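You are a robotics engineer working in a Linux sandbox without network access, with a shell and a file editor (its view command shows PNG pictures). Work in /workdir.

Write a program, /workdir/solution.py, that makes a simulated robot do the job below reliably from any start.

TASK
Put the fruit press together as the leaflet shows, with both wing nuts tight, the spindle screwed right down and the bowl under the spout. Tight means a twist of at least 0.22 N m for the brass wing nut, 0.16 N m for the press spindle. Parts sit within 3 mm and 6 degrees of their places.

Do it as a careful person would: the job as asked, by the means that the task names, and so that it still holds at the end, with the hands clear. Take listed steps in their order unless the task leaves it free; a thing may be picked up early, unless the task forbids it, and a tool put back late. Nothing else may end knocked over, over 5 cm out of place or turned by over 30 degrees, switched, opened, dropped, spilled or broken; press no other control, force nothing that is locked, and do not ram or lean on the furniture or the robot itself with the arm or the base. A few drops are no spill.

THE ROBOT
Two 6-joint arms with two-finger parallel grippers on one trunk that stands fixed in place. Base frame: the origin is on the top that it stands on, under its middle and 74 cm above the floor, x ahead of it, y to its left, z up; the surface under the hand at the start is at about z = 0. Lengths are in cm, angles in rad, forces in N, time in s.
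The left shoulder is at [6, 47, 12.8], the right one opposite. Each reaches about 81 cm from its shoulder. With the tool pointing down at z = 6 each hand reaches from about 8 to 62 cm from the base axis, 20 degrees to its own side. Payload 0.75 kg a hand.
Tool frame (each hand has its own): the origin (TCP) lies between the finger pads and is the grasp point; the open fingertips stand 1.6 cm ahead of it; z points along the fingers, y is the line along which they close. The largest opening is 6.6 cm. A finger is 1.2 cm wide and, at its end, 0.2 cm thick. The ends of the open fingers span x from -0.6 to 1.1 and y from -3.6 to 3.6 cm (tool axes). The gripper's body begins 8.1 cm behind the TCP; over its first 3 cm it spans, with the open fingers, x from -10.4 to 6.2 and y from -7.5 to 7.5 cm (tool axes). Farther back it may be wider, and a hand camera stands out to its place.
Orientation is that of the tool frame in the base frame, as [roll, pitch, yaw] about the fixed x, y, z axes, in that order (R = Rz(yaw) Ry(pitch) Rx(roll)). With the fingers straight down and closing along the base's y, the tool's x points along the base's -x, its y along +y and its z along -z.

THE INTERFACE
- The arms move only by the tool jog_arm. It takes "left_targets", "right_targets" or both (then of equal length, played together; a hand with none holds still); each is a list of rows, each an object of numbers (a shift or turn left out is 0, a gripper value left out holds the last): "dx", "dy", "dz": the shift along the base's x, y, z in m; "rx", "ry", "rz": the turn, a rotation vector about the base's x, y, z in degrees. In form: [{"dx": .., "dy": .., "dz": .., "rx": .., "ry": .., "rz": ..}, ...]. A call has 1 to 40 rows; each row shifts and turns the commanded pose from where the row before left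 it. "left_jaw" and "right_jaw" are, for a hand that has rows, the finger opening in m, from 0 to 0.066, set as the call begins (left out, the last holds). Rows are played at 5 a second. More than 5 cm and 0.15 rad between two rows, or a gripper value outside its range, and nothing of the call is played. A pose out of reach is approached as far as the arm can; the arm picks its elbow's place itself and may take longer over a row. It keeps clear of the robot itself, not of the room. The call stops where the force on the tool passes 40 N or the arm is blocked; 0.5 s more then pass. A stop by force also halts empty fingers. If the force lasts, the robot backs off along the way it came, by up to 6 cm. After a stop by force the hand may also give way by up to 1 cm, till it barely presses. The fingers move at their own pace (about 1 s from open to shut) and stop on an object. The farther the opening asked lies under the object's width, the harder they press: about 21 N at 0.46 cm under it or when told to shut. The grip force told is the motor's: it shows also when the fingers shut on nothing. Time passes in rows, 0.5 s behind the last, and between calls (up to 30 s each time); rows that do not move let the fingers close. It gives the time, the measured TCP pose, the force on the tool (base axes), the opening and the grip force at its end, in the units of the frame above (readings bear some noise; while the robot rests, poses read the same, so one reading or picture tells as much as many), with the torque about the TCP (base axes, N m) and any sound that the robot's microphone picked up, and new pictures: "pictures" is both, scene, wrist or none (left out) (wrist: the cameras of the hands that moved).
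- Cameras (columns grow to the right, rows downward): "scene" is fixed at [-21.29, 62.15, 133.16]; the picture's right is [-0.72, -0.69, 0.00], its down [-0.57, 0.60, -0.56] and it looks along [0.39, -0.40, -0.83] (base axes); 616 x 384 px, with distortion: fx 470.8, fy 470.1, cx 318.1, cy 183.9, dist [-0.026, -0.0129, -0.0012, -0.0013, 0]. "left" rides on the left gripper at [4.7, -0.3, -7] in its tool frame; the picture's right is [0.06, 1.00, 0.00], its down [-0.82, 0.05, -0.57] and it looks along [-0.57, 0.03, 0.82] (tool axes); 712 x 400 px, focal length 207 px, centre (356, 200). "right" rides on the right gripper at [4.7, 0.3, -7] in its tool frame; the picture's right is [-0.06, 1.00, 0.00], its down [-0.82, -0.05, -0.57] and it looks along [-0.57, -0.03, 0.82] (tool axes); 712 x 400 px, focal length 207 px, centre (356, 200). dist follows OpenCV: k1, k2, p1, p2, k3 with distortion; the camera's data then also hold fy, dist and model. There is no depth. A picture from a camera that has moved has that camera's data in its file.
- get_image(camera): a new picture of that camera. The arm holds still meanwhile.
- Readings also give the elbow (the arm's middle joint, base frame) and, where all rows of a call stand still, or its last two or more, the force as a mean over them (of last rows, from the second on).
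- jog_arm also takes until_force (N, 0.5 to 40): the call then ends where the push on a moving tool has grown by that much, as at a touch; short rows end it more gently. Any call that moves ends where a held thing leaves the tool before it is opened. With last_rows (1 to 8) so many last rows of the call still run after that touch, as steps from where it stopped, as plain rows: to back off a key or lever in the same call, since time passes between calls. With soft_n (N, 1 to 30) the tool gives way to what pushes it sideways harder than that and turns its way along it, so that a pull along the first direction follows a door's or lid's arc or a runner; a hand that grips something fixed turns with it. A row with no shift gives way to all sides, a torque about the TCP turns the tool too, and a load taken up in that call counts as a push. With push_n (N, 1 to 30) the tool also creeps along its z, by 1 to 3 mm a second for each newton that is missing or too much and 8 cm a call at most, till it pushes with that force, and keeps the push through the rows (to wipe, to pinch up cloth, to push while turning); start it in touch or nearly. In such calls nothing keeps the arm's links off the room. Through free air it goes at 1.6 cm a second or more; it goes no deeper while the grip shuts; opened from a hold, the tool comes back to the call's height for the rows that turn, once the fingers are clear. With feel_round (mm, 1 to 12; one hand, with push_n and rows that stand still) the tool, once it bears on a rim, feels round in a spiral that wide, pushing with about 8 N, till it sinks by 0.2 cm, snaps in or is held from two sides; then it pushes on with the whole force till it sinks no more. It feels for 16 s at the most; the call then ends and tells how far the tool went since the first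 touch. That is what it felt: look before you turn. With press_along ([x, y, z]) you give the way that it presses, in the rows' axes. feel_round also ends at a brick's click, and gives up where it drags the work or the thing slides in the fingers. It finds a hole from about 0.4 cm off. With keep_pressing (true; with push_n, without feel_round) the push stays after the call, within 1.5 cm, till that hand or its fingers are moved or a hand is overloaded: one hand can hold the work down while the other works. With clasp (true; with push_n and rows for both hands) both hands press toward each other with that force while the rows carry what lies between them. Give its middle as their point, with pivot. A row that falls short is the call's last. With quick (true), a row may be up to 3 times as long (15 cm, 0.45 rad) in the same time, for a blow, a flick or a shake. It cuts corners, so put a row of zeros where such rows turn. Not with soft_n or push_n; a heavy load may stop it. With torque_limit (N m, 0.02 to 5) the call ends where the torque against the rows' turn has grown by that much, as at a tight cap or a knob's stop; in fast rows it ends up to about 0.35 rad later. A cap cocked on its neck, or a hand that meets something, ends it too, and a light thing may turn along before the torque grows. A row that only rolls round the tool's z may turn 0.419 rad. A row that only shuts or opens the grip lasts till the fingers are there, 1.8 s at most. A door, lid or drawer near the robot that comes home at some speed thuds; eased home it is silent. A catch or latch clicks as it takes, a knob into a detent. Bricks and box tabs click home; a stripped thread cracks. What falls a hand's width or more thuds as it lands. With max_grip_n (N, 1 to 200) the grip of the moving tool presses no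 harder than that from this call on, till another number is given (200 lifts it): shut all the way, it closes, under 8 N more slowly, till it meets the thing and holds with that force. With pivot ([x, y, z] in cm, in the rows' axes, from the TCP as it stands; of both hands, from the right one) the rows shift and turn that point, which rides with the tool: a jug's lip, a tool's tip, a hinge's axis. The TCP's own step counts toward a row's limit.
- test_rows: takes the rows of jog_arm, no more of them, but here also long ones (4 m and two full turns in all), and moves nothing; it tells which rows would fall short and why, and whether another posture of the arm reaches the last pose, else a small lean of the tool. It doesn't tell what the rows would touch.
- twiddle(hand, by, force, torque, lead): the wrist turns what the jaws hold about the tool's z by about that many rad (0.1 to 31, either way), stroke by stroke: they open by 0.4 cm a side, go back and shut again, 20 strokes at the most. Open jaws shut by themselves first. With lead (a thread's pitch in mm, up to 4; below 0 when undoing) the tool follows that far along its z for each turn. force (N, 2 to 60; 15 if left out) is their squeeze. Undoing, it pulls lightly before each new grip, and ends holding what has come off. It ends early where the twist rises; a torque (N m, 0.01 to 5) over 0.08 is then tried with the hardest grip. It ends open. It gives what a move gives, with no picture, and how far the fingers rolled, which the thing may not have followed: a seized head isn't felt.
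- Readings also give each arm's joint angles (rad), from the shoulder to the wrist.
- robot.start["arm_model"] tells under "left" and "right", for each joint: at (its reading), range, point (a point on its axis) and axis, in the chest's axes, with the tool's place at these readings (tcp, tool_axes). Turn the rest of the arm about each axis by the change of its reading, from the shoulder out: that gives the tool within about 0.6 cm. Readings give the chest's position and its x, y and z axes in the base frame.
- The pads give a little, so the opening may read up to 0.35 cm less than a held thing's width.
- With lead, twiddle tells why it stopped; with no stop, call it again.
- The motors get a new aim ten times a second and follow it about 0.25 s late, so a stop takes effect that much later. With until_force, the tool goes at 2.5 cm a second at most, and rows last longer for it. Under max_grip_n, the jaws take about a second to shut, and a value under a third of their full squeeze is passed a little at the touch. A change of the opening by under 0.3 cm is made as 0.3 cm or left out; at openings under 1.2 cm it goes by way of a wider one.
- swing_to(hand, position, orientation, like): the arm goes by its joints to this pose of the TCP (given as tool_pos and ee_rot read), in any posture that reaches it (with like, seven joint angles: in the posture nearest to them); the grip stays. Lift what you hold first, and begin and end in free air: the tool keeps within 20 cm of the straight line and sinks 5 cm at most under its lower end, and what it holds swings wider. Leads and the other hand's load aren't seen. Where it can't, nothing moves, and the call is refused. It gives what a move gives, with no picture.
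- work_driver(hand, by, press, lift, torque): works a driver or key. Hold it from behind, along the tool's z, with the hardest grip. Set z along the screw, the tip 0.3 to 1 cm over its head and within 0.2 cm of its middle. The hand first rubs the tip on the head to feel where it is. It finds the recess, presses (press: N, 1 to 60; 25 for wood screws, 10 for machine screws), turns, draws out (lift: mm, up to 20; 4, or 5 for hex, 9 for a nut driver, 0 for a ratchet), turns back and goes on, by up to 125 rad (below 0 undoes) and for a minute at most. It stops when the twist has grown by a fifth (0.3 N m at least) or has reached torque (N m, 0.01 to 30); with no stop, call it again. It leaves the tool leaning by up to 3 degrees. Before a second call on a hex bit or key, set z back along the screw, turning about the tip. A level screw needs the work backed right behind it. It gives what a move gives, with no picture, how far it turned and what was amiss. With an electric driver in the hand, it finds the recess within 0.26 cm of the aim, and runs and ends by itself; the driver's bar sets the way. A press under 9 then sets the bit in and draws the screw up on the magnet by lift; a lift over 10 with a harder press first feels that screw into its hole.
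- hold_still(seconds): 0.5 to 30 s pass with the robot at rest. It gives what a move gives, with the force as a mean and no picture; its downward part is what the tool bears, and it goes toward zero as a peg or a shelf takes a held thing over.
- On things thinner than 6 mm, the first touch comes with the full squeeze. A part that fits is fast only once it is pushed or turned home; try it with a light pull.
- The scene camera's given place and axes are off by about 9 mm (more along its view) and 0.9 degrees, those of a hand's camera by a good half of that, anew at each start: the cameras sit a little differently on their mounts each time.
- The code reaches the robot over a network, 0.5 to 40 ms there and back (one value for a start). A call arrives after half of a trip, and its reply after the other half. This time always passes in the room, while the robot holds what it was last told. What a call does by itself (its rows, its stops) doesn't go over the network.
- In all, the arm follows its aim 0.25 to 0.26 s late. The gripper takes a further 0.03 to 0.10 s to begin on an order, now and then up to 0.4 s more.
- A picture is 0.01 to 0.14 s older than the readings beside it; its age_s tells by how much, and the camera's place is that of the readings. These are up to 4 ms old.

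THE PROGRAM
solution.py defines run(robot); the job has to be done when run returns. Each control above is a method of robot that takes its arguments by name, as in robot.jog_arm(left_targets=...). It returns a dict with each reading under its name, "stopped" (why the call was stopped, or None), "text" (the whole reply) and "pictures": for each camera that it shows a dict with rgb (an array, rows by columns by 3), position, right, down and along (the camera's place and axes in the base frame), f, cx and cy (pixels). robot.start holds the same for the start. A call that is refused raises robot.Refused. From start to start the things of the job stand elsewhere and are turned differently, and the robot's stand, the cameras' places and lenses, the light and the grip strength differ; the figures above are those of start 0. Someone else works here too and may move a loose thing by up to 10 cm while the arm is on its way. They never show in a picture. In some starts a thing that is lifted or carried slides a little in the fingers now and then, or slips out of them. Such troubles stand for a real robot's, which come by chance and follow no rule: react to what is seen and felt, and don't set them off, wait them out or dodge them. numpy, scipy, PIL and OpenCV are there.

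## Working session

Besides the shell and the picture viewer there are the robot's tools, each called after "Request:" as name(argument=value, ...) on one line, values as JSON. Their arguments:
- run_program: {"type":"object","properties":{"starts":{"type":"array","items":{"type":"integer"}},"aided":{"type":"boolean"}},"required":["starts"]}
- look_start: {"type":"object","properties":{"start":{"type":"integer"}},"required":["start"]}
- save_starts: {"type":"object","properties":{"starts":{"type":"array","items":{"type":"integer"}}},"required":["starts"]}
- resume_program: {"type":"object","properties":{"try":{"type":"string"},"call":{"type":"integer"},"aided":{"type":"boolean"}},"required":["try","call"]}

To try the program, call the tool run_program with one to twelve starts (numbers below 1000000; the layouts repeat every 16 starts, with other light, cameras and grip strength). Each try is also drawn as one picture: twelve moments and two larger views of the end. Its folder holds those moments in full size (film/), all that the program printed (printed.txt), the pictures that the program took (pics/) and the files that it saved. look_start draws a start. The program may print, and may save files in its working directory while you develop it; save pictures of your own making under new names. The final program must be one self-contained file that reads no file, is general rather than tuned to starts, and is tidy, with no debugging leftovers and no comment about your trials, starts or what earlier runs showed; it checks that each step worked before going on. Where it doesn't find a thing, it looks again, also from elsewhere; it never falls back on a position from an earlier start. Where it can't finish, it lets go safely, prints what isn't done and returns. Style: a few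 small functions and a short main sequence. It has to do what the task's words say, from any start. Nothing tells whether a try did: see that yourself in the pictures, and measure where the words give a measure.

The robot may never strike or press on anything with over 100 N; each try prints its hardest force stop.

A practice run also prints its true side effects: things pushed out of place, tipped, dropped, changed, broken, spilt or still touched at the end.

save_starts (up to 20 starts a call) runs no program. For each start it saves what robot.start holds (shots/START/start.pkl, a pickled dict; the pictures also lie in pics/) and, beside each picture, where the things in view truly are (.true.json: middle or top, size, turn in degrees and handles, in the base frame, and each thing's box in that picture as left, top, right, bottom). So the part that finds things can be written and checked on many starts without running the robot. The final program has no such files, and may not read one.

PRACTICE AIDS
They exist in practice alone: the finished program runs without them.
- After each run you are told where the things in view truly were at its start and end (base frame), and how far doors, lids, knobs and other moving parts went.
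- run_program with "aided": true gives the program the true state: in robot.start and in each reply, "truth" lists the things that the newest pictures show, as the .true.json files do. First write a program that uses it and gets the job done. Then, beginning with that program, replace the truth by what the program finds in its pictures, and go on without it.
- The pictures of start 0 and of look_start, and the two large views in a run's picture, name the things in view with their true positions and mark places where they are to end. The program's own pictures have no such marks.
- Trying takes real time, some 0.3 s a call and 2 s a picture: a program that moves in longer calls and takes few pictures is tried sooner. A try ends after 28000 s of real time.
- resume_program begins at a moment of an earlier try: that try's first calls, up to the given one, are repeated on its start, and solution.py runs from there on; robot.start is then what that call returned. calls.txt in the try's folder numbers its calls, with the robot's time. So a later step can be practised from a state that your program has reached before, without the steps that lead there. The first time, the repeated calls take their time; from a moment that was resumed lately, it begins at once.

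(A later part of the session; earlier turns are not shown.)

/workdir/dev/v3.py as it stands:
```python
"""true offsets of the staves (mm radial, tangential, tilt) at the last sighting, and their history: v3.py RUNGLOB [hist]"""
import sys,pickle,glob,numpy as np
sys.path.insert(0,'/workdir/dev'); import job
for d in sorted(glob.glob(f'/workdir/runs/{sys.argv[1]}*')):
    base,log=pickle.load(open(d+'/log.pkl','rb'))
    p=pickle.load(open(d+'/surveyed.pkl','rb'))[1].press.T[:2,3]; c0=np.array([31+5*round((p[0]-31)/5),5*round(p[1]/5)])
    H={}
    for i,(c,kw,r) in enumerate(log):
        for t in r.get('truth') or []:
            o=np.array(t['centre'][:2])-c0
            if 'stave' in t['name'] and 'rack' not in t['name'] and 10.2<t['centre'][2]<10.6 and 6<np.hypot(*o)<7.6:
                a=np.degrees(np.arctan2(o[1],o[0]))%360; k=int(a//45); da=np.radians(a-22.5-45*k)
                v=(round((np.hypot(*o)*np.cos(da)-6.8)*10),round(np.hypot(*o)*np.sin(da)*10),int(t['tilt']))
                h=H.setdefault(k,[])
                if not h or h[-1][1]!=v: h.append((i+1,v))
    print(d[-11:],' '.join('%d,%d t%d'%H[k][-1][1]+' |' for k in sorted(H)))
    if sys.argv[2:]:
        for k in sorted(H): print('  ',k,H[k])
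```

Request:
run_program(starts=[92,93,94,95,96,97,98,99,100,101,102,103], aided=true)

```text
start 92: the program ran to its end; ended at 2372 s after 1239 calls; force stops 0; side effects: none; picture: runs/047_start92/film.png
truly, at the start (base frame, cm): press stave middle [33.1, 32.3, 4.6], turned -86.0 degrees; press stave middle [33.4, 28.4, 4.6], turned -86.0 degrees; press stave middle [33.7, 24.4, 4.6], turned -86.0 degrees; press stave middle [33.9, 20.4, 4.6], turned -86.0 degrees; press stave middle [39.7, 32.8, 4.6], turned -86.0 degrees; press stave middle [40.0, 28.8, 4.6], turned -86.0 degrees; press stave middle [40.2, 24.8, 4.6], turned -86.0 degrees; press stave middle [40.5, 20.8, 4.6], turned -86.0 degrees; press hoop middle [57.3, 35.6, 0.9], turned -93.0 degrees; drain grid middle [34.0, 44.0, 0.8], turned 103.0 degrees; pressing plate middle [39.4, -27.9, 1.9], turned -86.0 degrees; packing block middle [21.3, -22.9, 1.2], turned -167.0 degrees; cross beam middle [50.4, -32.1, 1.1], turned -87.0 degrees; cider bowl middle [13.5, -27.4, 1.7], turned 105.0 degrees; brass wing nut middle [25.0, -34.3, 1.1], turned 95.0 degrees; brass wing nut middle [22.3, -44.8, 1.1], turned 25.0 degrees
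truly, at the end (base frame, cm): press stave middle [38.3, 6.3, 10.4], turned -67.0 degrees; press stave middle [34.7, 2.7, 10.4], turned 157.0 degrees; press stave middle [47.2, -2.6, 10.4], turned 157.0 degrees; press stave middle [47.3, 2.6, 10.4], turned -157.0 degrees; press stave middle [38.4, -6.3, 10.4], turned 67.0 degrees; press stave middle [34.8, -2.6, 10.4], turned -158.0 degrees; press stave middle [43.6, 6.2, 10.4], turned -112.0 degrees; press stave middle [43.6, -6.3, 10.4], turned -67.0 degrees; press hoop middle [41.1, 0.1, 13.9], turned 157.0 degrees; drain grid middle [40.9, 0.1, 7.2], turned 90.0 degrees; pressing plate middle [41.0, 0.1, 9.9], turned -86.0 degrees; packing block middle [41.0, 0.1, 13.0], turned -90.0 degrees; cross beam middle [41.1, 0.1, 17.6], turned 90.0 degrees; cider bowl middle [28.2, 0.0, 3.1], turned -15.0 degrees; brass wing nut middle [41.0, -11.8, 18.9], turned 11.0 degrees; brass wing nut middle [41.0, 11.8, 18.9], turned 73.0 degrees
done

start 93: the program ran to its end; ended at 2147 s after 1077 calls; force stops 0; side effects: none; picture: runs/047_start93/film.png
truly, at the start (base frame, cm): press stave middle [42.1, 40.6, 4.6], turned -119.0 degrees; press stave middle [40.1, 37.1, 4.6], turned -119.0 degrees; press stave middle [38.1, 33.6, 4.6], turned -119.0 degrees; press stave middle [36.2, 30.1, 4.6], turned -119.0 degrees; press stave middle [47.8, 37.4, 4.6], turned -119.0 degrees; press stave middle [45.9, 33.9, 4.6], turned -119.0 degrees; press stave middle [43.9, 30.4, 4.6], turned -119.0 degrees; press stave middle [41.9, 26.9, 4.6], turned -119.0 degrees; press hoop middle [47.6, 56.7, 0.9], turned 171.0 degrees; drain grid middle [25.0, 58.7, 0.8], turned 137.0 degrees; pressing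 plate middle [54.5, 10.4, 1.9], turned 13.0 degrees; packing block middle [10.8, -23.3, 1.2], turned 42.0 degrees; cross beam middle [39.7, -24.5, 1.1], turned -87.0 degrees; cider bowl middle [7.6, -8.6, 1.7], turned -169.0 degrees; brass wing nut middle [17.8, -27.7, 1.1], turned -72.0 degrees; brass wing nut middle [21.0, -51.7, 1.1], turned -162.0 degrees
truly, at the end (base frame, cm): press stave middle [28.4, -1.2, 10.4], turned -112.0 degrees; press stave middle [24.7, 2.4, 10.4], turned -157.0 degrees; press stave middle [28.4, 11.2, 10.4], turned -67.0 degrees; press stave middle [37.3, 2.4, 10.4], turned 158.0 degrees; press stave middle [33.7, 11.3, 10.4], turned -112.0 degrees; press stave middle [24.7, 7.6, 10.4], turned 158.0 degrees; press stave middle [33.6, -1.3, 10.4], turned 112.0 degrees; press hoop middle [30.9, 4.9, 13.9], turned 158.0 degrees; drain grid middle [31.1, 5.1, 7.2], turned 90.0 degrees; pressing plate middle [31.0, 5.0, 9.9], turned 15.0 degrees; packing block middle [31.0, 5.1, 13.0], turned 0.0 degrees; cross beam middle [31.0, 5.0, 17.6], turned 90.0 degrees; cider bowl middle [18.3, 4.9, 3.1], turned -32.0 degrees; brass wing nut middle [31.0, -6.8, 18.9], turned 156.0 degrees; brass wing nut middle [31.0, 16.8, 18.9], turned -166.0 degrees; press spindle middle [31.0, 5.0, 17.9], turned 132.0 degrees
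done

start 94: the program ran to its end; ended at 2446 s after 1304 calls; force stops 0; side effects: none; picture: runs/047_start94/film.png
truly, at the start (base frame, cm): press stave middle [52.3, 44.5, 4.6], turned -115.0 degrees; press stave middle [50.6, 40.9, 4.6], turned -115.0 degrees; press stave middle [48.9, 37.3, 4.6], turned -115.0 degrees; press stave middle [47.2, 33.6, 4.6], turned -115.0 degrees; press stave middle [58.3, 41.8, 4.6], turned -115.0 degrees; press stave middle [56.6, 38.1, 4.6], turned -115.0 degrees; press stave middle [54.9, 34.5, 4.6], turned -115.0 degrees; press stave middle [53.2, 30.9, 4.6], turned -115.0 degrees; press hoop middle [52.7, 61.3, 0.9], turned 63.0 degrees; drain grid middle [16.3, 28.8, 0.8], turned 175.0 degrees; pressing plate middle [61.1, 15.0, 1.9], turned -32.0 degrees; packing block middle [14.5, -33.5, 1.2], turned 30.0 degrees; cross beam middle [48.4, -26.4, 1.1], turned -93.0 degrees; cider bowl middle [14.9, -12.4, 1.7], turned -90.0 degrees; brass wing nut middle [25.6, -19.4, 1.1], turned -1.0 degrees; brass wing nut middle [39.2, -52.2, 1.1], turned -155.0 degrees
truly, at the end (base frame, cm): press stave middle [38.4, 3.7, 10.4], turned -112.0 degrees; press stave middle [34.8, 7.4, 10.4], turned -157.0 degrees; press stave middle [47.3, 7.3, 10.4], turned 157.0 degrees; press stave middle [38.4, 16.3, 10.4], turned -68.0 degrees; press stave middle [43.6, 16.3, 10.4], turned -112.0 degrees; press stave middle [34.7, 12.6, 10.4], turned 158.0 degrees; press stave middle [43.6, 3.7, 10.4], turned 112.0 degrees; press hoop middle [41.0, 10.0, 13.9], turned 68.0 degrees; drain grid middle [41.0, 10.0, 7.2], turned -90.0 degrees; pressing plate middle [40.9, 10.0, 9.9], turned -18.0 degrees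; packing block middle [41.0, 10.0, 13.0], turned 0.0 degrees; cross beam middle [41.0, 10.1, 17.6], turned -90.0 degrees; cider bowl middle [28.4, 10.0, 3.1], turned 6.0 degrees; brass wing nut middle [41.0, -1.8, 19.0], turned 33.0 degrees; brass wing nut middle [41.0, 21.8, 18.9], turned 152.0 degrees; press spindle middle [41.0, 10.1, 17.9], turned 106.0 degrees
done

start 95: the program ran to its end; ended at 2455 s after 1274 calls; force stops 0; side effects: none; picture: runs/047_start95/film.png
truly, at the start (base frame, cm): press stave middle [53.7, 35.1, 4.6], turned -129.0 degrees; press stave middle [51.2, 31.9, 4.6], turned -129.0 degrees; press stave middle [48.7, 28.8, 4.6], turned -129.0 degrees; press stave middle [46.2, 25.7, 4.6], turned -129.0 degrees; press stave middle [58.9, 30.9, 4.6], turned -129.0 degrees; press stave middle [56.4, 27.8, 4.6], turned -129.0 degrees; press stave middle [53.9, 24.7, 4.6], turned -129.0 degrees; press stave middle [51.4, 21.6, 4.6], turned -129.0 degrees; press hoop middle [50.6, 51.8, 0.9], turned 139.0 degrees; drain grid middle [24.0, 38.5, 0.8], turned 90.0 degrees; pressing plate middle [39.2, -20.5, 1.9], turned -96.0 degrees; packing block middle [28.1, -51.6, 1.2], turned 47.0 degrees; cross beam middle [45.0, -44.8, 1.1], turned -98.0 degrees; cider bowl middle [25.5, -16.1, 1.7], turned -129.0 degrees; brass wing nut middle [3.3, -25.0, 1.1], turned 4.0 degrees; brass wing nut middle [19.8, -38.2, 1.1], turned 122.0 degrees
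truly, at the end (base frame, cm): press stave middle [38.6, -1.3, 10.4], turned 114.0 degrees; press stave middle [33.4, -1.3, 10.4], turned -112.0 degrees; press stave middle [42.2, 7.6, 10.4], turned -157.0 degrees; press stave middle [38.7, 11.2, 10.4], turned -112.0 degrees; press stave middle [42.3, 2.4, 10.4], turned 158.0 degrees; press stave middle [33.4, 11.2, 10.4], turned -68.0 degrees; press stave middle [29.8, 2.4, 10.4], turned -157.0 degrees; press stave middle [29.8, 7.6, 10.4], turned 158.0 degrees; press hoop middle [36.0, 4.9, 13.9], turned 158.0 degrees; drain grid middle [36.1, 5.0, 7.2], turned 90.0 degrees; pressing plate middle [36.1, 5.1, 9.9], turned -96.0 degrees; packing block middle [35.9, 5.2, 13.0], turned -90.0 degrees; cross beam middle [36.1, 4.9, 17.6], turned -90.0 degrees; cider bowl middle [23.3, 5.0, 3.1], turned -127.0 degrees; brass wing nut middle [36.0, -6.8, 18.9], turned -156.0 degrees; brass wing nut middle [36.0, 16.8, 18.9], turned 16.0 degrees
done

start 96: the program ran to its end; ended at 2614 s after 1319 calls; force stops 0; side effects: none; picture: runs/047_start96/film.png
truly, at the start (base frame, cm): press stave middle [31.3, 21.2, 4.6], turned -63.0 degrees; press stave middle [33.2, 17.6, 4.6], turned -63.0 degrees; press stave middle [35.0, 14.1, 4.6], turned -63.0 degrees; press stave middle [36.9, 10.5, 4.6], turned -63.0 degrees; press stave middle [37.2, 24.2, 4.6], turned -63.0 degrees; press stave middle [39.0, 20.7, 4.6], turned -63.0 degrees; press stave middle [40.9, 17.1, 4.6], turned -63.0 degrees; press stave middle [42.7, 13.6, 4.6], turned -63.0 degrees; press hoop middle [64.4, 37.8, 0.9], turned 166.0 degrees; drain grid middle [21.8, 38.9, 0.8], turned -126.0 degrees; pressing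 plate middle [40.3, -36.2, 1.9], turned -7.0 degrees; packing block middle [29.8, -67.9, 1.2], turned -42.0 degrees; cross beam middle [51.3, -39.0, 1.1], turned -88.0 degrees; cider bowl middle [24.7, -40.1, 1.7], turned -91.0 degrees; brass wing nut middle [24.0, -54.7, 1.1], turned -91.0 degrees; brass wing nut middle [32.0, -55.8, 1.1], turned 142.0 degrees
truly, at the end (base frame, cm): press stave middle [38.4, -16.3, 10.4], turned 68.0 degrees; press stave middle [38.4, -3.8, 10.4], turned -68.0 degrees; press stave middle [47.3, -12.6, 10.4], turned 157.0 degrees; press stave middle [47.3, -7.4, 10.4], turned 23.0 degrees; press stave middle [34.7, -7.4, 10.4], turned -22.0 degrees; press stave middle [34.7, -12.5, 10.4], turned -158.0 degrees; press stave middle [43.6, -16.3, 10.4], turned 112.0 degrees; press stave middle [43.6, -3.7, 10.4], turned -112.0 degrees; press hoop middle [40.9, -10.1, 13.9], turned 158.0 degrees; drain grid middle [40.9, -10.1, 7.2], turned -90.0 degrees; pressing plate middle [41.0, -10.1, 9.9], turned -5.0 degrees; packing block middle [40.9, -10.1, 13.0], turned 0.0 degrees; cross beam middle [41.0, -9.9, 17.6], turned -90.0 degrees; cider bowl middle [28.3, -10.1, 3.1], turned -74.0 degrees; brass wing nut middle [41.0, -21.8, 18.9], turned -92.0 degrees; brass wing nut middle [41.0, 1.8, 19.0], turned -132.0 degrees
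done

start 97: the program ran to its end; ended at 2246 s after 1156 calls; force stops 0; side effects: none; picture: runs/047_start97/film.png
truly, at the start (base frame, cm): press stave middle [42.4, 32.4, 4.6], turned -105.0 degrees; press stave middle [41.3, 28.5, 4.6], turned -105.0 degrees; press stave middle [40.3, 24.7, 4.6], turned -105.0 degrees; press stave middle [39.3, 20.8, 4.6], turned -105.0 degrees; press stave middle [48.7, 30.7, 4.6], turned -105.0 degrees; press stave middle [47.7, 26.9, 4.6], turned -105.0 degrees; press stave middle [46.7, 23.0, 4.6], turned -105.0 degrees; press stave middle [45.7, 19.1, 4.6], turned -105.0 degrees; press hoop middle [47.1, 50.9, 0.9], turned -51.0 degrees; drain grid middle [18.1, 26.7, 0.8], turned -98.0 degrees; pressing plate middle [32.1, -23.4, 1.9], turned -95.0 degrees; packing block middle [18.3, -36.0, 1.2], turned 93.0 degrees; cross beam middle [46.8, -31.1, 1.1], turned -88.0 degrees; cider bowl middle [12.2, -13.3, 1.7], turned 104.0 degrees; brass wing nut middle [24.4, -41.3, 1.1], turned 131.0 degrees; brass wing nut middle [30.7, -56.7, 1.1], turned 124.0 degrees
truly, at the end (base frame, cm): press stave middle [33.4, -6.2, 10.4], turned -112.0 degrees; press stave middle [33.4, 6.3, 10.4], turned -67.0 degrees; press stave middle [29.7, -2.6, 10.4], turned -157.0 degrees; press stave middle [29.7, 2.5, 10.4], turned 158.0 degrees; press stave middle [42.3, -2.6, 10.4], turned -22.0 degrees; press stave middle [38.6, 6.3, 10.4], turned -113.0 degrees; press stave middle [38.6, -6.4, 10.4], turned -68.0 degrees; press hoop middle [36.0, 0.0, 13.9], turned -68.0 degrees; drain grid middle [35.9, 0.1, 7.2], turned -90.0 degrees; pressing plate middle [36.1, 0.1, 9.9], turned -67.0 degrees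; packing block middle [36.0, 0.0, 13.0], turned -90.0 degrees; cross beam middle [36.0, 0.0, 17.6], turned 90.0 degrees; cider bowl middle [23.3, 0.0, 3.1], turned -153.0 degrees; brass wing nut middle [36.0, 11.8, 18.9], turned 28.0 degrees; brass wing nut middle [36.0, -11.8, 18.9], turned 111.0 degrees; screw holder middle [36.5, -46.5, 1.5], turned -90.0 degrees
done

start 98: the program ran to its end; ended at 2376 s after 1225 calls; force stops 0; side effects: none; picture: runs/047_start98/film.png
truly, at the start (base frame, cm): press stave middle [36.8, 38.8, 4.6], turned -110.0 degrees; press stave middle [35.4, 35.1, 4.6], turned -110.0 degrees; press stave middle [34.1, 31.3, 4.6], turned -110.0 degrees; press stave middle [32.7, 27.5, 4.6], turned -110.0 degrees; press stave middle [43.0, 36.6, 4.6], turned -110.0 degrees; press stave middle [41.7, 32.8, 4.6], turned -110.0 degrees; press stave middle [40.3, 29.1, 4.6], turned -110.0 degrees; press stave middle [38.9, 25.3, 4.6], turned -110.0 degrees; press hoop middle [51.0, 56.9, 0.9], turned 123.0 degrees; drain grid middle [19.1, 28.5, 0.8], turned 27.0 degrees; pressing plate middle [58.0, 6.1, 1.9], turned -151.0 degrees; packing block middle [9.5, -30.6, 1.2], turned 104.0 degrees; cross beam middle [46.8, -29.1, 1.1], turned -94.0 degrees; cider bowl middle [28.6, -22.6, 1.7], turned 17.0 degrees; brass wing nut middle [30.5, -49.2, 1.1], turned -40.0 degrees; press spindle middle [41.0, -50.2, 1.1], turned 92.0 degrees
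truly, at the end (base frame, cm): press stave middle [29.9, 7.5, 10.4], turned 158.0 degrees; press stave middle [33.5, 11.3, 10.4], turned -68.0 degrees; press stave middle [42.3, 7.6, 10.4], turned -158.0 degrees; press stave middle [42.3, 2.4, 10.4], turned 158.0 degrees; press stave middle [38.7, -1.3, 10.4], turned 113.0 degrees; press stave middle [38.7, 11.3, 10.4], turned -112.0 degrees; press stave middle [33.4, -1.3, 10.4], turned -112.0 degrees; press stave middle [29.8, 2.4, 10.4], turned -157.0 degrees; press hoop middle [35.9, 5.0, 13.9], turned 113.0 degrees; pressing plate middle [35.9, 5.0, 9.9], turned -73.0 degrees; packing block middle [36.0, 5.1, 13.0], turned 0.0 degrees; cross beam middle [36.0, 5.0, 17.6], turned -90.0 degrees; cider bowl middle [23.3, 5.0, 3.1], turned 14.0 degrees; brass wing nut middle [36.0, 16.8, 18.9], turned -178.0 degrees; press spindle middle [36.0, 5.0, 17.9], turned 103.0 degrees; screw holder middle [39.3, -45.1, 1.5], turned -93.0 degrees
done

start 99: the program ran to its end; ended at 2363 s after 1204 calls; force stops 0; side effects: none; picture: runs/047_start99/film.png
truly, at the start (base frame, cm): press stave middle [42.9, 42.6, 4.6], turned -99.0 degrees; press stave middle [42.3, 38.6, 4.6], turned -99.0 degrees; press stave middle [41.7, 34.7, 4.6], turned -99.0 degrees; press stave middle [41.0, 30.7, 4.6], turned -99.0 degrees; press stave middle [49.5, 41.5, 4.6], turned -99.0 degrees; press stave middle [48.8, 37.5, 4.6], turned -99.0 degrees; press stave middle [48.2, 33.6, 4.6], turned -99.0 degrees; press stave middle [47.5, 29.7, 4.6], turned -99.0 degrees; press hoop middle [58.6, 59.9, 0.9], turned 134.0 degrees; drain grid middle [22.7, 41.4, 0.8], turned 126.0 degrees; pressing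 plate middle [39.8, -13.4, 1.9], turned 19.0 degrees; packing block middle [21.5, -20.4, 1.2], turned 4.0 degrees; cross beam middle [51.7, -25.7, 1.1], turned -90.0 degrees; cider bowl middle [23.4, -11.4, 1.7], turned -138.0 degrees; brass wing nut middle [31.6, -32.4, 1.1], turned -25.0 degrees; brass wing nut middle [18.7, -34.2, 1.1], turned 20.0 degrees
truly, at the end (base frame, cm): press stave middle [38.4, 16.3, 10.4], turned -67.0 degrees; press stave middle [34.7, 12.6, 10.4], turned 157.0 degrees; press stave middle [43.5, 3.7, 10.4], turned -68.0 degrees; press stave middle [47.2, 7.4, 10.4], turned 158.0 degrees; press stave middle [43.6, 16.3, 10.4], turned -112.0 degrees; press stave middle [38.4, 3.7, 10.4], turned -112.0 degrees; press stave middle [34.7, 7.4, 10.4], turned 22.0 degrees; press hoop middle [41.1, 10.1, 13.9], turned 157.0 degrees; drain grid middle [41.0, 10.1, 7.2], turned -90.0 degrees; pressing plate middle [41.0, 10.1, 9.9], turned 19.0 degrees; packing block middle [41.1, 10.1, 13.0], turned 90.0 degrees; cross beam middle [41.0, 10.1, 17.6], turned -90.0 degrees; cider bowl middle [28.4, 10.1, 3.1], turned -107.0 degrees; brass wing nut middle [41.0, -1.8, 19.0], turned 34.0 degrees; brass wing nut middle [41.0, 21.8, 18.9], turned 14.0 degrees; press spindle middle [41.0, 10.1, 17.9], turned 122.0 degrees
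done

start 100: the program ran to its end; ended at 2297 s after 1186 calls; force stops 0; side effects: none; picture: runs/047_start100/film.png
truly, at the start (base frame, cm): press stave middle [45.9, 31.1, 4.6], turned -83.0 degrees; press stave middle [46.4, 27.1, 4.6], turned -83.0 degrees; press stave middle [46.9, 23.2, 4.6], turned -83.0 degrees; press stave middle [47.3, 19.2, 4.6], turned -83.0 degrees; press stave middle [52.5, 31.9, 4.6], turned -83.0 degrees; press stave middle [52.9, 27.9, 4.6], turned -83.0 degrees; press stave middle [53.4, 23.9, 4.6], turned -83.0 degrees; press stave middle [53.9, 20.0, 4.6], turned -83.0 degrees; press hoop middle [51.1, 47.8, 0.9], turned -171.0 degrees; drain grid middle [30.2, 25.6, 0.8], turned -137.0 degrees; pressing plate middle [35.8, -27.1, 1.9], turned 166.0 degrees; packing block middle [16.7, -13.3, 1.2], turned 50.0 degrees; cross beam middle [50.8, -33.4, 1.1], turned -94.0 degrees; cider bowl middle [19.8, -29.4, 1.7], turned 9.0 degrees; brass wing nut middle [29.6, -39.6, 1.1], turned -76.0 degrees; brass wing nut middle [34.2, -41.4, 1.1], turned 91.0 degrees
truly, at the end (base frame, cm): press stave middle [38.4, 6.2, 10.4], turned -67.0 degrees; press stave middle [38.4, -6.3, 10.4], turned -112.0 degrees; press stave middle [34.7, 2.6, 10.4], turned 157.0 degrees; press stave middle [47.2, -2.6, 10.4], turned 158.0 degrees; press stave middle [43.6, -6.3, 10.4], turned -68.0 degrees; press stave middle [34.7, -2.5, 10.4], turned -158.0 degrees; press stave middle [47.2, 2.6, 10.4], turned -157.0 degrees; press stave middle [43.6, 6.3, 10.4], turned -113.0 degrees; press hoop middle [41.1, -0.1, 13.9], turned -23.0 degrees; drain grid middle [41.0, 0.0, 7.2], turned 90.0 degrees; pressing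 plate middle [40.9, 0.0, 9.9], turned 168.0 degrees; packing block middle [41.1, 0.1, 13.0], turned -1.0 degrees; cross beam middle [41.1, 0.1, 17.6], turned -90.0 degrees; cider bowl middle [28.4, 0.0, 3.1], turned 6.0 degrees; brass wing nut middle [41.0, -11.8, 18.9], turned -20.0 degrees; brass wing nut middle [41.0, 11.8, 18.9], turned 65.0 degrees
done

start 101: the program ran to its end; ended at 2278 s after 1179 calls; force stops 0; side effects: none; picture: runs/047_start101/film.png
truly, at the start (base frame, cm): press stave middle [36.1, 33.6, 4.6], turned -74.0 degrees; press stave middle [37.3, 29.7, 4.6], turned -74.0 degrees; press stave middle [38.4, 25.9, 4.6], turned -74.0 degrees; press stave middle [39.5, 22.0, 4.6], turned -74.0 degrees; press stave middle [42.5, 35.4, 4.6], turned -74.0 degrees; press stave middle [43.6, 31.6, 4.6], turned -74.0 degrees; press stave middle [44.7, 27.7, 4.6], turned -74.0 degrees; press stave middle [45.8, 23.9, 4.6], turned -74.0 degrees; press hoop middle [63.0, 48.1, 0.9], turned 108.0 degrees; drain grid middle [37.9, 51.2, 0.8], turned 55.0 degrees; pressing plate middle [36.0, -28.5, 1.9], turned -137.0 degrees; packing block middle [16.4, -17.6, 1.2], turned -66.0 degrees; cross beam middle [49.6, -36.7, 1.1], turned 81.0 degrees; cider bowl middle [7.6, -21.3, 1.7], turned 150.0 degrees; brass wing nut middle [20.8, -32.1, 1.1], turned -69.0 degrees; brass wing nut middle [24.2, -54.0, 1.1], turned 11.0 degrees
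truly, at the end (base frame, cm): press stave middle [38.5, -6.3, 10.4], turned -112.0 degrees; press stave middle [38.4, 6.3, 10.4], turned -67.0 degrees; press stave middle [34.7, 2.6, 10.4], turned 157.0 degrees; press stave middle [47.3, 2.6, 10.4], turned -157.0 degrees; press stave middle [43.6, -6.3, 10.4], turned -67.0 degrees; press stave middle [34.7, -2.7, 10.4], turned -158.0 degrees; press stave middle [47.3, -2.6, 10.4], turned 157.0 degrees; press stave middle [43.6, 6.3, 10.4], turned -113.0 degrees; press hoop middle [41.0, 0.1, 13.9], turned 23.0 degrees; drain grid middle [41.0, 0.1, 7.2], turned -89.0 degrees; pressing plate middle [41.0, 0.1, 9.9], turned -135.0 degrees; packing block middle [41.0, 0.0, 13.0], turned -90.0 degrees; cross beam middle [40.9, -0.1, 17.6], turned 90.0 degrees; cider bowl middle [28.3, -0.1, 3.1], turned 13.0 degrees; brass wing nut middle [41.0, -11.8, 18.9], turned -173.0 degrees; brass wing nut middle [41.0, 11.8, 18.9], turned 75.0 degrees
done

start 102: the program ran to its end; ended at 2162 s after 1068 calls; force stops 0; side effects: none; picture: runs/047_start102/film.png
truly, at the start (base frame, cm): press stave middle [42.3, 43.7, 4.6], turned -95.0 degrees; press stave middle [41.9, 39.7, 4.6], turned -95.0 degrees; press stave middle [41.5, 35.7, 4.6], turned -95.0 degrees; press stave middle [41.2, 31.7, 4.6], turned -95.0 degrees; press stave middle [48.8, 43.1, 4.6], turned -95.0 degrees; press stave middle [48.5, 39.1, 4.6], turned -95.0 degrees; press stave middle [48.1, 35.1, 4.6], turned -95.0 degrees; press stave middle [47.8, 31.2, 4.6], turned -95.0 degrees; press hoop middle [32.9, 60.2, 0.9], turned -87.0 degrees; drain grid middle [23.8, 42.9, 0.8], turned -28.0 degrees; pressing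 plate middle [40.9, -13.0, 1.9], turned -176.0 degrees; packing block middle [25.3, -23.6, 1.2], turned 125.0 degrees; cross beam middle [51.0, -22.0, 1.1], turned -90.0 degrees; cider bowl middle [22.8, -6.1, 1.7], turned 46.0 degrees; brass wing nut middle [28.3, -16.0, 1.1], turned 19.0 degrees; brass wing nut middle [25.3, -34.4, 1.1], turned 40.0 degrees
truly, at the end (base frame, cm): press stave middle [38.5, 16.3, 10.4], turned -67.0 degrees; press stave middle [38.3, 3.7, 10.4], turned -113.0 degrees; press stave middle [34.7, 12.6, 10.4], turned 157.0 degrees; press stave middle [47.3, 12.6, 10.4], turned -157.0 degrees; press stave middle [47.3, 7.4, 10.4], turned 157.0 degrees; press stave middle [43.5, 3.7, 10.4], turned 112.0 degrees; press stave middle [43.6, 16.3, 10.4], turned -112.0 degrees; press stave middle [34.7, 7.4, 10.4], turned -157.0 degrees; press hoop middle [41.0, 10.0, 13.9], turned -68.0 degrees; drain grid middle [41.1, 10.1, 7.2], turned -90.0 degrees; pressing plate middle [41.0, 10.1, 9.9], turned -177.0 degrees; packing block middle [41.0, 10.0, 13.0], turned 179.0 degrees; cross beam middle [41.0, 10.0, 17.6], turned -90.0 degrees; cider bowl middle [28.3, 10.0, 3.1], turned 167.0 degrees; brass wing nut middle [41.0, -1.8, 19.0], turned 37.0 degrees; brass wing nut middle [41.0, 21.8, 18.9], turned -30.0 degrees
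done

start 103: the program ran to its end; ended at 2302 s after 1146 calls; force stops 0; side effects: none; picture: runs/047_start103/film.png
truly, at the start (base frame, cm): press stave middle [40.6, 46.7, 4.6], turned -96.0 degrees; press stave middle [40.2, 42.7, 4.6], turned -96.0 degrees; press stave middle [39.8, 38.8, 4.6], turned -96.0 degrees; press stave middle [39.3, 34.8, 4.6], turned -96.0 degrees; press stave middle [47.2, 46.0, 4.6], turned -96.0 degrees; press stave middle [46.8, 42.0, 4.6], turned -96.0 degrees; press stave middle [46.3, 38.1, 4.6], turned -96.0 degrees; press stave middle [45.9, 34.1, 4.6], turned -96.0 degrees; press hoop middle [14.2, 26.0, 0.9], turned 179.0 degrees; drain grid middle [21.5, 54.9, 0.8], turned -42.0 degrees; pressing plate middle [42.3, -16.1, 1.9], turned -95.0 degrees; packing block middle [24.6, -50.1, 1.2], turned -135.0 degrees; cross beam middle [51.8, -23.1, 1.1], turned -90.0 degrees; cider bowl middle [30.0, -16.8, 1.7], turned -110.0 degrees; brass wing nut middle [42.0, -26.7, 1.1], turned 76.0 degrees; brass wing nut middle [27.9, -37.8, 1.1], turned 128.0 degrees
truly, at the end (base frame, cm): press stave middle [34.7, 7.4, 10.4], turned -158.0 degrees; press stave middle [47.3, 12.6, 10.4], turned -157.0 degrees; press stave middle [38.4, 16.3, 10.4], turned -67.0 degrees; press stave middle [34.7, 12.7, 10.4], turned 157.0 degrees; press stave middle [43.6, 16.2, 10.4], turned -113.0 degrees; press stave middle [38.4, 3.8, 10.4], turned -113.0 degrees; press stave middle [43.7, 3.7, 10.4], turned 113.0 degrees; press stave middle [47.3, 7.4, 10.4], turned 158.0 degrees; press hoop middle [41.0, 10.1, 13.9], turned -158.0 degrees; pressing plate middle [41.0, 10.0, 9.9], turned -95.0 degrees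; packing block middle [41.0, 9.9, 13.0], turned -180.0 degrees; cross beam middle [41.0, 10.1, 17.6], turned -90.0 degrees; cider bowl middle [28.3, 10.1, 3.1], turned -171.0 degrees; brass wing nut middle [41.0, 21.8, 18.9], turned 16.0 degrees; brass wing nut middle [41.0, -1.8, 18.9], turned -157.0 degrees; press spindle middle [41.0, 10.1, 17.9], turned -124.0 degrees
done
```

```bash
cd /workdir/dev; N=7 python rep.py 047 | grep -v CENTRE; python v3.py 047; for d in /workdir/runs/047_*; do echo ${d##*_} $(grep -h "basket" $d/notes.txt | sed 's/.*basket [0-9.]* //; s/ y-\?[0-9]* t0 f13.0//; s/  */ /g') ; done
```

```text
047_start92 grL16(2) plR16(2) blR24(2) stL24 L16(2) L32w l8 R24 L8(2) L8 L16(4) L32 L32 l8w R8(2) hoL8 beR24 nuR8(4) s14 r8 L8(2) s14 spR19 s13 boR16
   401 stave MISHAP no free way T [39.6 32.7 7.7] y-86 t1 f3.7
   421 stave MISHAP no free way T [22.2 29.9 6.8] y-179 t0 f2.8
047_start93 grL8(2) plL16 blR16 stL16w L16(2) L0 L8 L8 L8 L8 L8(2) hoL8 beR24(2) nuR8(2) s14 r8 L32 s14 spR29 s13 boL24(3)
047_start94 grL8(2) plL24(2) blr32 L0 stL16w L24(3) L0 L8 L8 L8 L8 L8 hoL8 ber8 L8(2) nuR24(3) s15 r24 L0(10) s15 spR4(4) s12 boL24
   856 nut SLID [0.26 0.55 0.54 0.49] [ 0.1 0.1 -0.8 0.2 -11. -4.1] hang -0.6 t11
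047_start95 grL8 plR24 blR24 stL24w L32(2) L16 L8 L0 L8 L8(3) L8(3) hoL8(2) beR32 L32 nuR8 s14 r0 L16 s14 spR5(2) s12 boR16(2)
   286 stave SLID [0.41 0.42 0.61 0.54] [ 0.3 -0.1 13.9 0.2 -1.2 0. ] hang -5.0 t2
   538 beam SLID [0.44 0.43 0.21 0.45] [-8.3 1.4 1.1 -0.6 2.5 -1.6] hang -0.9 t0
   556 beam SLID [ 0.14 0.38 0.36 0.4 0.36 0.42 0.37 0.25 0.39 0.3 0. -0.06 -0.01] [-7.9 -0.1 2.4 -0.1 1.2 -1.2] hang -1.2 t2
   599 beam MISHAP the beam does not go on T [36.3 4. 21.7] y-93 t1 f20.3
047_start96 grl16 R8(2) plR8(2) blR8 stl8 R16w R32 l8 R0 L32 l8 R8 l8 R8 l8 R8(2) l8 R8 hol8 R8 R8 beR8 nuR24(2) s17 R8(4) s14 spR29 s13 boR16
   521 hoop MISHAP stopped in row 9 (right hand): the held thing left the tool T [13.8 14.6 0.9] y159 t0 f0.0
   531 hoop RELOCATE hoop [12.7 14.93 0.85] t0 T [13.8 14.6 0.9] y159 t0 f0.0
   787 nut MISHAP fork stuck [ -8.6 5.2 16.4 -16.2 22. 149.4] [ -8.7 9.3 -19.6]
047_start97 grL8(4) plR8 blR32 stL32w(5) L16 l8 R0 L0 L8 L8 L8 L24(2) hoL8 beR8 nuR8(5) s14 R40 s14 spR18(2) s13 boL24
047_start98 grL8(3) plL24 L40(2) blR24 stL16w(2) L24 L16(2) L0 L8(3) L8 L8 L0(6) hoL8 ber8 L24 nuR8 s14 r8 L8 s14 spR6 s12 boR16(3)
   61 plate MISHAP the plate is not where it was T [54. -1. 1.9] y-151 t0 f0.0
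   65 plate RELOCATE plate [53.53 -0.93 1.9 ] t0 T [54. -1. 1.9] y-151 t0 f0.0
047_start99 grL16 plR40(2) blL32 stL16w L24 L0 L8 L8 L8 L8(10) L8 hoL8 ber8 L8 nuR24(3) s15 r0 L8 s14 spR28(4) s12 boL24
047_start100 grL16 plR16 blR24 stL32w L16 l8 R24(2) L24(5) L16(2) L8 L32(2) L8 hoL8 beR32(4) nuR8 s14 r8 L8 s14 spR28(4) s14 boR24(2)
047_start101 grL16(2) plR16 blR24(2) stL32w(2) L16 L24 l8 R24(3) L16 L8(2) L8 L32(2) hoL8 beR32 nuR8(2) s14 r8 L8 s14 spR5(3) s13 boR24(2)
047_start102 grL8 plR40(2) blL48 stL16w L32 L0 L8 L8 L8 L8 L8 hoL8 ber8 L24 nuR24(2) s15 r8 L8 s15 spR47 s12 boL24
047_start103 grL8 plR40 blr8 L0 stL16w(2) L24 L0(2) L8 L8 L8 L8 L8 hoL8 ber0 L8 nuR24 s15 r0 L8 s14 spR48 s12 boR24(2)
47_start100 -1,0 t0 | 0,0 t0 | -1,0 t0 | 0,0 t0 | 0,-1 t0 | 0,0 t0 | 0,0 t0 | -1,0 t0 |
47_start101 0,0 t0 | 0,0 t0 | 0,0 t0 | 0,0 t0 | 1,1 t0 | 0,1 t0 | 0,0 t0 | 0,0 t0 |
47_start102 0,0 t0 | 0,0 t1 | 0,-1 t0 | 0,0 t0 | 0,0 t0 | 1,-1 t1 | 0,-1 t0 | 0,0 t0 |
47_start103 0,0 t0 | -1,0 t0 | 0,0 t0 | 1,-1 t0 | 0,0 t0 | -1,0 t1 | 1,1 t0 | 0,0 t0 |
047_start92 0,0 t0 | -1,0 t0 | 1,1 t0 | 1,-1 t0 | -1,0 t0 | 0,0 t0 | 0,0 t0 | -1,0 t0 |
047_start93 -1,0 t0 | 1,-1 t0 | -1,0 t0 | 0,0 t0 | 0,0 t0 | -1,0 t0 | 0,0 t0 | 0,0 t0 |
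047_start94 1,0 t0 | 0,0 t0 | 0,0 t0 | 0,0 t0 | -1,0 t0 | 0,0 t0 | 0,0 t0 | 1,-1 t0 |
047_start95 -1,0 t0 | 0,-1 t0 | -1,0 t0 | -1,0 t0 | -1,0 t0 | 0,0 t0 | 0,0 t0 | 0,0 t0 |
047_start96 0,0 t0 | 0,0 t0 | -1,0 t0 | 0,0 t0 | 0,-1 t0 | 0,0 t1 | 0,0 t1 | 0,0 t0 |
047_start97 -1,0 t0 | 0,0 t0 | 0,0 t0 | 0,1 t0 | 0,0 t0 | -1,0 t0 | 1,0 t0 | 0,0 t0 |
047_start98 0,0 t0 | 1,-1 t0 | 0,-1 t0 | -2,0 t4 | -1,0 t1 | 0,0 t0 | 1,1 t0 | 0,0 t1 |
047_start99 0,0 t0 | 0,0 t0 | 0,0 t0 | 0,0 t0 | 0,0 t0 | 0,0 t0 | 0,-1 t0 | -1,0 t0 |
start100 [ 0.11 -0.07 13. ] 4 T [ 0.1 -0.1 13.9] [ 0.08 -0.06 12.99] 4 T [ 0.1 -0.1 13.9]
start101 [-0.17 -0.04 12.97] 4 T [-0.2 0. 13.9] [ 0.04 0.08 12.98] 4 T [ 0. 0.1 13.9]
start102 [ 0.03 0.07 12.99] 4 T [ 0. 0.1 13.9] [-0.02 0.01 12.99] 4 T [ 0. 0. 13.9]
start103 [-0.13 -0.01 13.02] 4 T [-0.1 0. 13.9] [-0.19 -0.01 13.02] 4 T [-0.2 0. 13.9] [ 0.04 0.06 13. ] 4 T [ 0. 0.1 13.9]
start92 [-0.09 -0. 13.01] 4 T [-0.1 0. 13.9] [ 0.11 0.09 12.99] 4 T [ 0.1 0.1 13.9]
start93 [-0.04 -0.03 12.96] 4 T [ 0. 0. 13.9] [-0.11 -0.05 12.95] 4 T [-0.1 -0.1 13.9]
start94 [-0.03 0.14 12.99] 4 T [ 0. 0.1 13.9] [-0.03 -0.02 12.99] 4 T [ 0. 0. 13.9]
start95 [-0.02 -0.06 12.96] 4 T [ 0. -0.1 13.9] [-0.03 -0.12 12.95] 4 T [ 0. -0.1 13.9]
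start96 [ 0.05 -0.27 12.98] 4 T [ 0.1 -0.3 13.9] [-0.1 -0.07 12.99] 4 T [-0.1 -0.1 13.9]
start97 [ 0.01 -0.06 12.99] 4 T [ 0. -0.1 13.9] [-0.01 0.04 12.99] 4 T [ 0. 0. 13.9]
start98 [-0.21 -0. 12.96] 4 T [-0.2 0. 13.9] [-0.8 -0.39 12.97] 4 T [-0.9 -0.4 13.9] y113 t2 f12.7 [-0.69 -0.18 12.93] 4 T [-0.7 -0.2 13.9] y112 t1 f12.9 [-0.08 0.04 12.93] 4 T [-0.1 0. 13.9]
start99 [-0.05 -0.02 12.97] 4 T [-0.1 0. 13.9] [ 0.15 -0.01 12.97] 4 T [ 0.1 0. 13.9] [ 0.1 0.07 12.99] 4 T [ 0.1 0.1 13.9]
```

```bash
cd /workdir/dev; grep -A75 "measure hoop" /workdir/runs/047_start98/notes.txt | grep -v "\] press\|travel" | awk '!/\] lean/ || / t[2-9] | t1[0-9] /' | cut -c1-150 | head -40; grep -h "pinched\|settled" /workdir/runs/047_*/notes.txt | cut -d' ' -f2- | sed 's/  */ /g' | paste - - | cut -c1-170
```

```text
[437] measure hoop 0.63 [-0.15 -0.05 12.99] 22.15 0.35 T [-0.2  0.  13.9] y112 t0 f13.0
[446] lean [ 6.29 -2.61] 0.63 -5.16 -0.6 T [ 6.  -2.5 10.4] y157 t4 f6.4
[446] basket 0.62 [-0.21 -0.   12.96] 4 T [-0.2  0.  13.9] y112 t0 f13.0
[446] CENTRE [-0.21 -0.  ] [array([ 0.92, -0.38])] left [0.92 0.38] 0.0
[456] pinched [ 0.2 -0.4 -1.7 -0.1 -0.   0.2] 1.45 [0.6 0.3 4.9]
[458] lifted [-0.6  0.1 13.3  0.3  0.  -0.5] 1.45 [-2.9  2.5 -5. ]
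[460] settled [-0.4 -1.1 11.5 -1.  -0.8 -0. ] 1.45 [-5.1  2.8 16. ]
[471] lean [ 6.29 -2.61] 0.64 -5.71 -0.75 T [ 6.  -2.5 10.4] y157 t6 f6.4
[471] lean [6.29 2.61] 0.62 -7.22 -0.92 T [ 5.9  2.4 10.7] y-158 t7 f6.7
[471] lean [2.61 6.29] 0.49 0.19 0.01 T [ 2.5  6.  10.4] y-112 t6 f6.4
[471] basket 0.59 [-0.8  -0.39 12.97] 4 T [-0.9 -0.4 13.9] y113 t2 f12.7
[471] CENTRE [-0.8  -0.39] [array([ 0.92, -0.38]), array([0.92, 0.38])] right [ 0.38 -0.92] 0.81
[479] pinched [-0.5  1.  -0.2  0.3 -0.2  0. ] 1.45 [1.8 1.  2.3]
[480] lifted [-1.8 -0.1 13.3  0.3 -0.  -0.1] 1.45 [-4.6 -7.3 -5.4]
[482] settled [ 0.4  0.1 -0.1 -0.1  0.2  0. ] 1.45 [-0.5  0.4 -1.9]
[494] lean [ 6.29 -2.61] 0.63 -6.04 -0.76 T [ 6.  -2.5 10.4] y157 t6 f6.4
[494] lean [-2.61 -6.29] 0.61 -1.29 -0.26 T [-2.5 -6.1 10.4] y-112 t2 f6.4
[494] lean [6.29 2.61] 0.6 -6.13 -0.78 T [ 6.   2.4 10.4] y-158 t6 f6.4
[494] lean [2.61 6.29] 0.53 -5.68 -0.7 T [ 2.5  6.  10.4] y-112 t6 f6.4
[494] basket 0.59 [-0.69 -0.18 12.93] 4 T [-0.7 -0.2 13.9] y112 t1 f12.9
[494] CENTRE [-0.69 -0.18] [array([ 0.92, -0.38]), array([0.92, 0.38]), array([0.38, 0.92])] left [0.92 0.38] 3.0
[504] pinched [-0.6  0.5 -2.1 -0.   0.8  0.2] 1.45 [-0.4  0.4  1.4]
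[505] lifted [-0.1  0.6  8.7  0.1  0.4  0.2] 1.47 [-3.1  3.1 -5.3]
[509] settled [-0.2 -0.1 -1.7  0.4 -0.2 -0.2] 1.45 [ 2.5 -1.8 -2.6]
pinched [-0.2 -0. -1.3 0.1 -0.1 -0.1] 1.45 [ 0.7 -1.8 2.8]	settled [-0.2 -0. -1.3 0.1 -0.1 -0.1] 1.45 [ 0.7 -1.8 2.8]
pinched [ 0.3 0.3 -2. 0. -0.3 0.1] 1.44 [-1.5 -1.9 2.4]	settled [-0. 0.3 -1.5 -0.3 -0.1 0.2] 1.44 [ 0.1 -1.1 -0.7]
pinched [ 0.2 0.6 -2.6 -0.2 0.2 -0.3] 1.45 [ 1.2 -2.1 3.7]	settled [-0.7 0. -1.1 0.5 0.2 0.1] 1.45 [-1.5 2.5 -5.1]
pinched [ 0.5 -0.4 -1.7 -0.3 0.4 0.3] 1.45 [-2. 0.2 0.9]	settled [-0.3 -0.3 -0.1 -0. -0.1 0.2] 1.45 [ 2.2 -4.2 -2.8]
pinched [-0.4 -0.6 -2.8 0.3 -0. -0.1] 1.45 [-0.5 1.4 0.9]	settled [-0.1 -0.5 -2.8 0.4 -0.2 -0.1] 1.45 [ 1.9 -0.2 2.1]
pinched [ 0.2 1.3 2.5 0.2 -0.2 0.1] 1.46 [-1.5 -2.2 1.2]	settled [-0.8 0.6 2.6 0. -0.3 -0.2] 1.46 [-0.3 0.3 6.6]
pinched [-0.4 0. -1.6 -0.1 0.3 0.1] 1.46 [-0.3 0. 2.5]	settled [-0.2 -0.2 -1.6 -0.2 0.3 0.1] 1.46 [ 0.7 -1.5 5. ]
pinched [ 0.4 -0.3 -4.6 0.5 -0.1 -0.5] 1.44 [ 0.3 -0.1 2. ]	settled [-0.5 0.2 -1.5 0.2 -0.1 -0.1] 1.44 [ 4. -2.5 -5.4]
pinched [-0.3 -0.1 -2.3 -0.3 0.5 0.3] 1.46 [-1.4 0.9 3. ]	settled [-0.3 -0.2 -2.3 -0.2 0.4 -0.1] 1.46 [-3.3 2.6 0.6]
pinched [ 0.8 0.1 -1.5 0. 0.1 -0.3] 1.46 [-0.6 -0.5 2. ]	settled [-0.1 -0.8 -0.8 -0.1 0.7 -0.2] 1.46 [1.3 2.3 0.7]
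pinched [ 1.4 0. -2.6 -0. -0.1 -0.1] 1.44 [-1.6 -2.1 1.6]	settled [ 1.3 -0. -2.7 0.1 0.1 -0.2] 1.44 [2.4 2.4 1.6]
pinched [ 0.2 -0.4 -1.7 -0.1 -0. 0.2] 1.45 [0.6 0.3 4.9]	settled [-0.4 -1.1 11.5 -1. -0.8 -0. ] 1.45 [-5.1 2.8 16. ]
pinched [-0.5 1. -0.2 0.3 -0.2 0. ] 1.45 [1.8 1. 2.3]	settled [ 0.4 0.1 -0.1 -0.1 0.2 0. ] 1.45 [-0.5 0.4 -1.9]
pinched [-0.6 0.5 -2.1 -0. 0.8 0.2] 1.45 [-0.4 0.4 1.4]	settled [-0.2 -0.1 -1.7 0.4 -0.2 -0.2] 1.45 [ 2.5 -1.8 -2.6]
pinched [ 0.3 -0.1 -0.9 0.7 -0.3 -0.6] 1.46 [-2.5 4.6 -0.4]	settled [ 0.3 -0.1 -0.9 0.7 -0.3 -0.6] 1.46 [-2.5 4.6 -0.4]
pinched [-0.4 0.2 -2.2 -0. -0. 0.5] 1.46 [2.1 0.1 2.9]	settled [-0.1 0.4 -1.3 0.4 0. -0.4] 1.46 [-2.3 2.5 -3.4]
```

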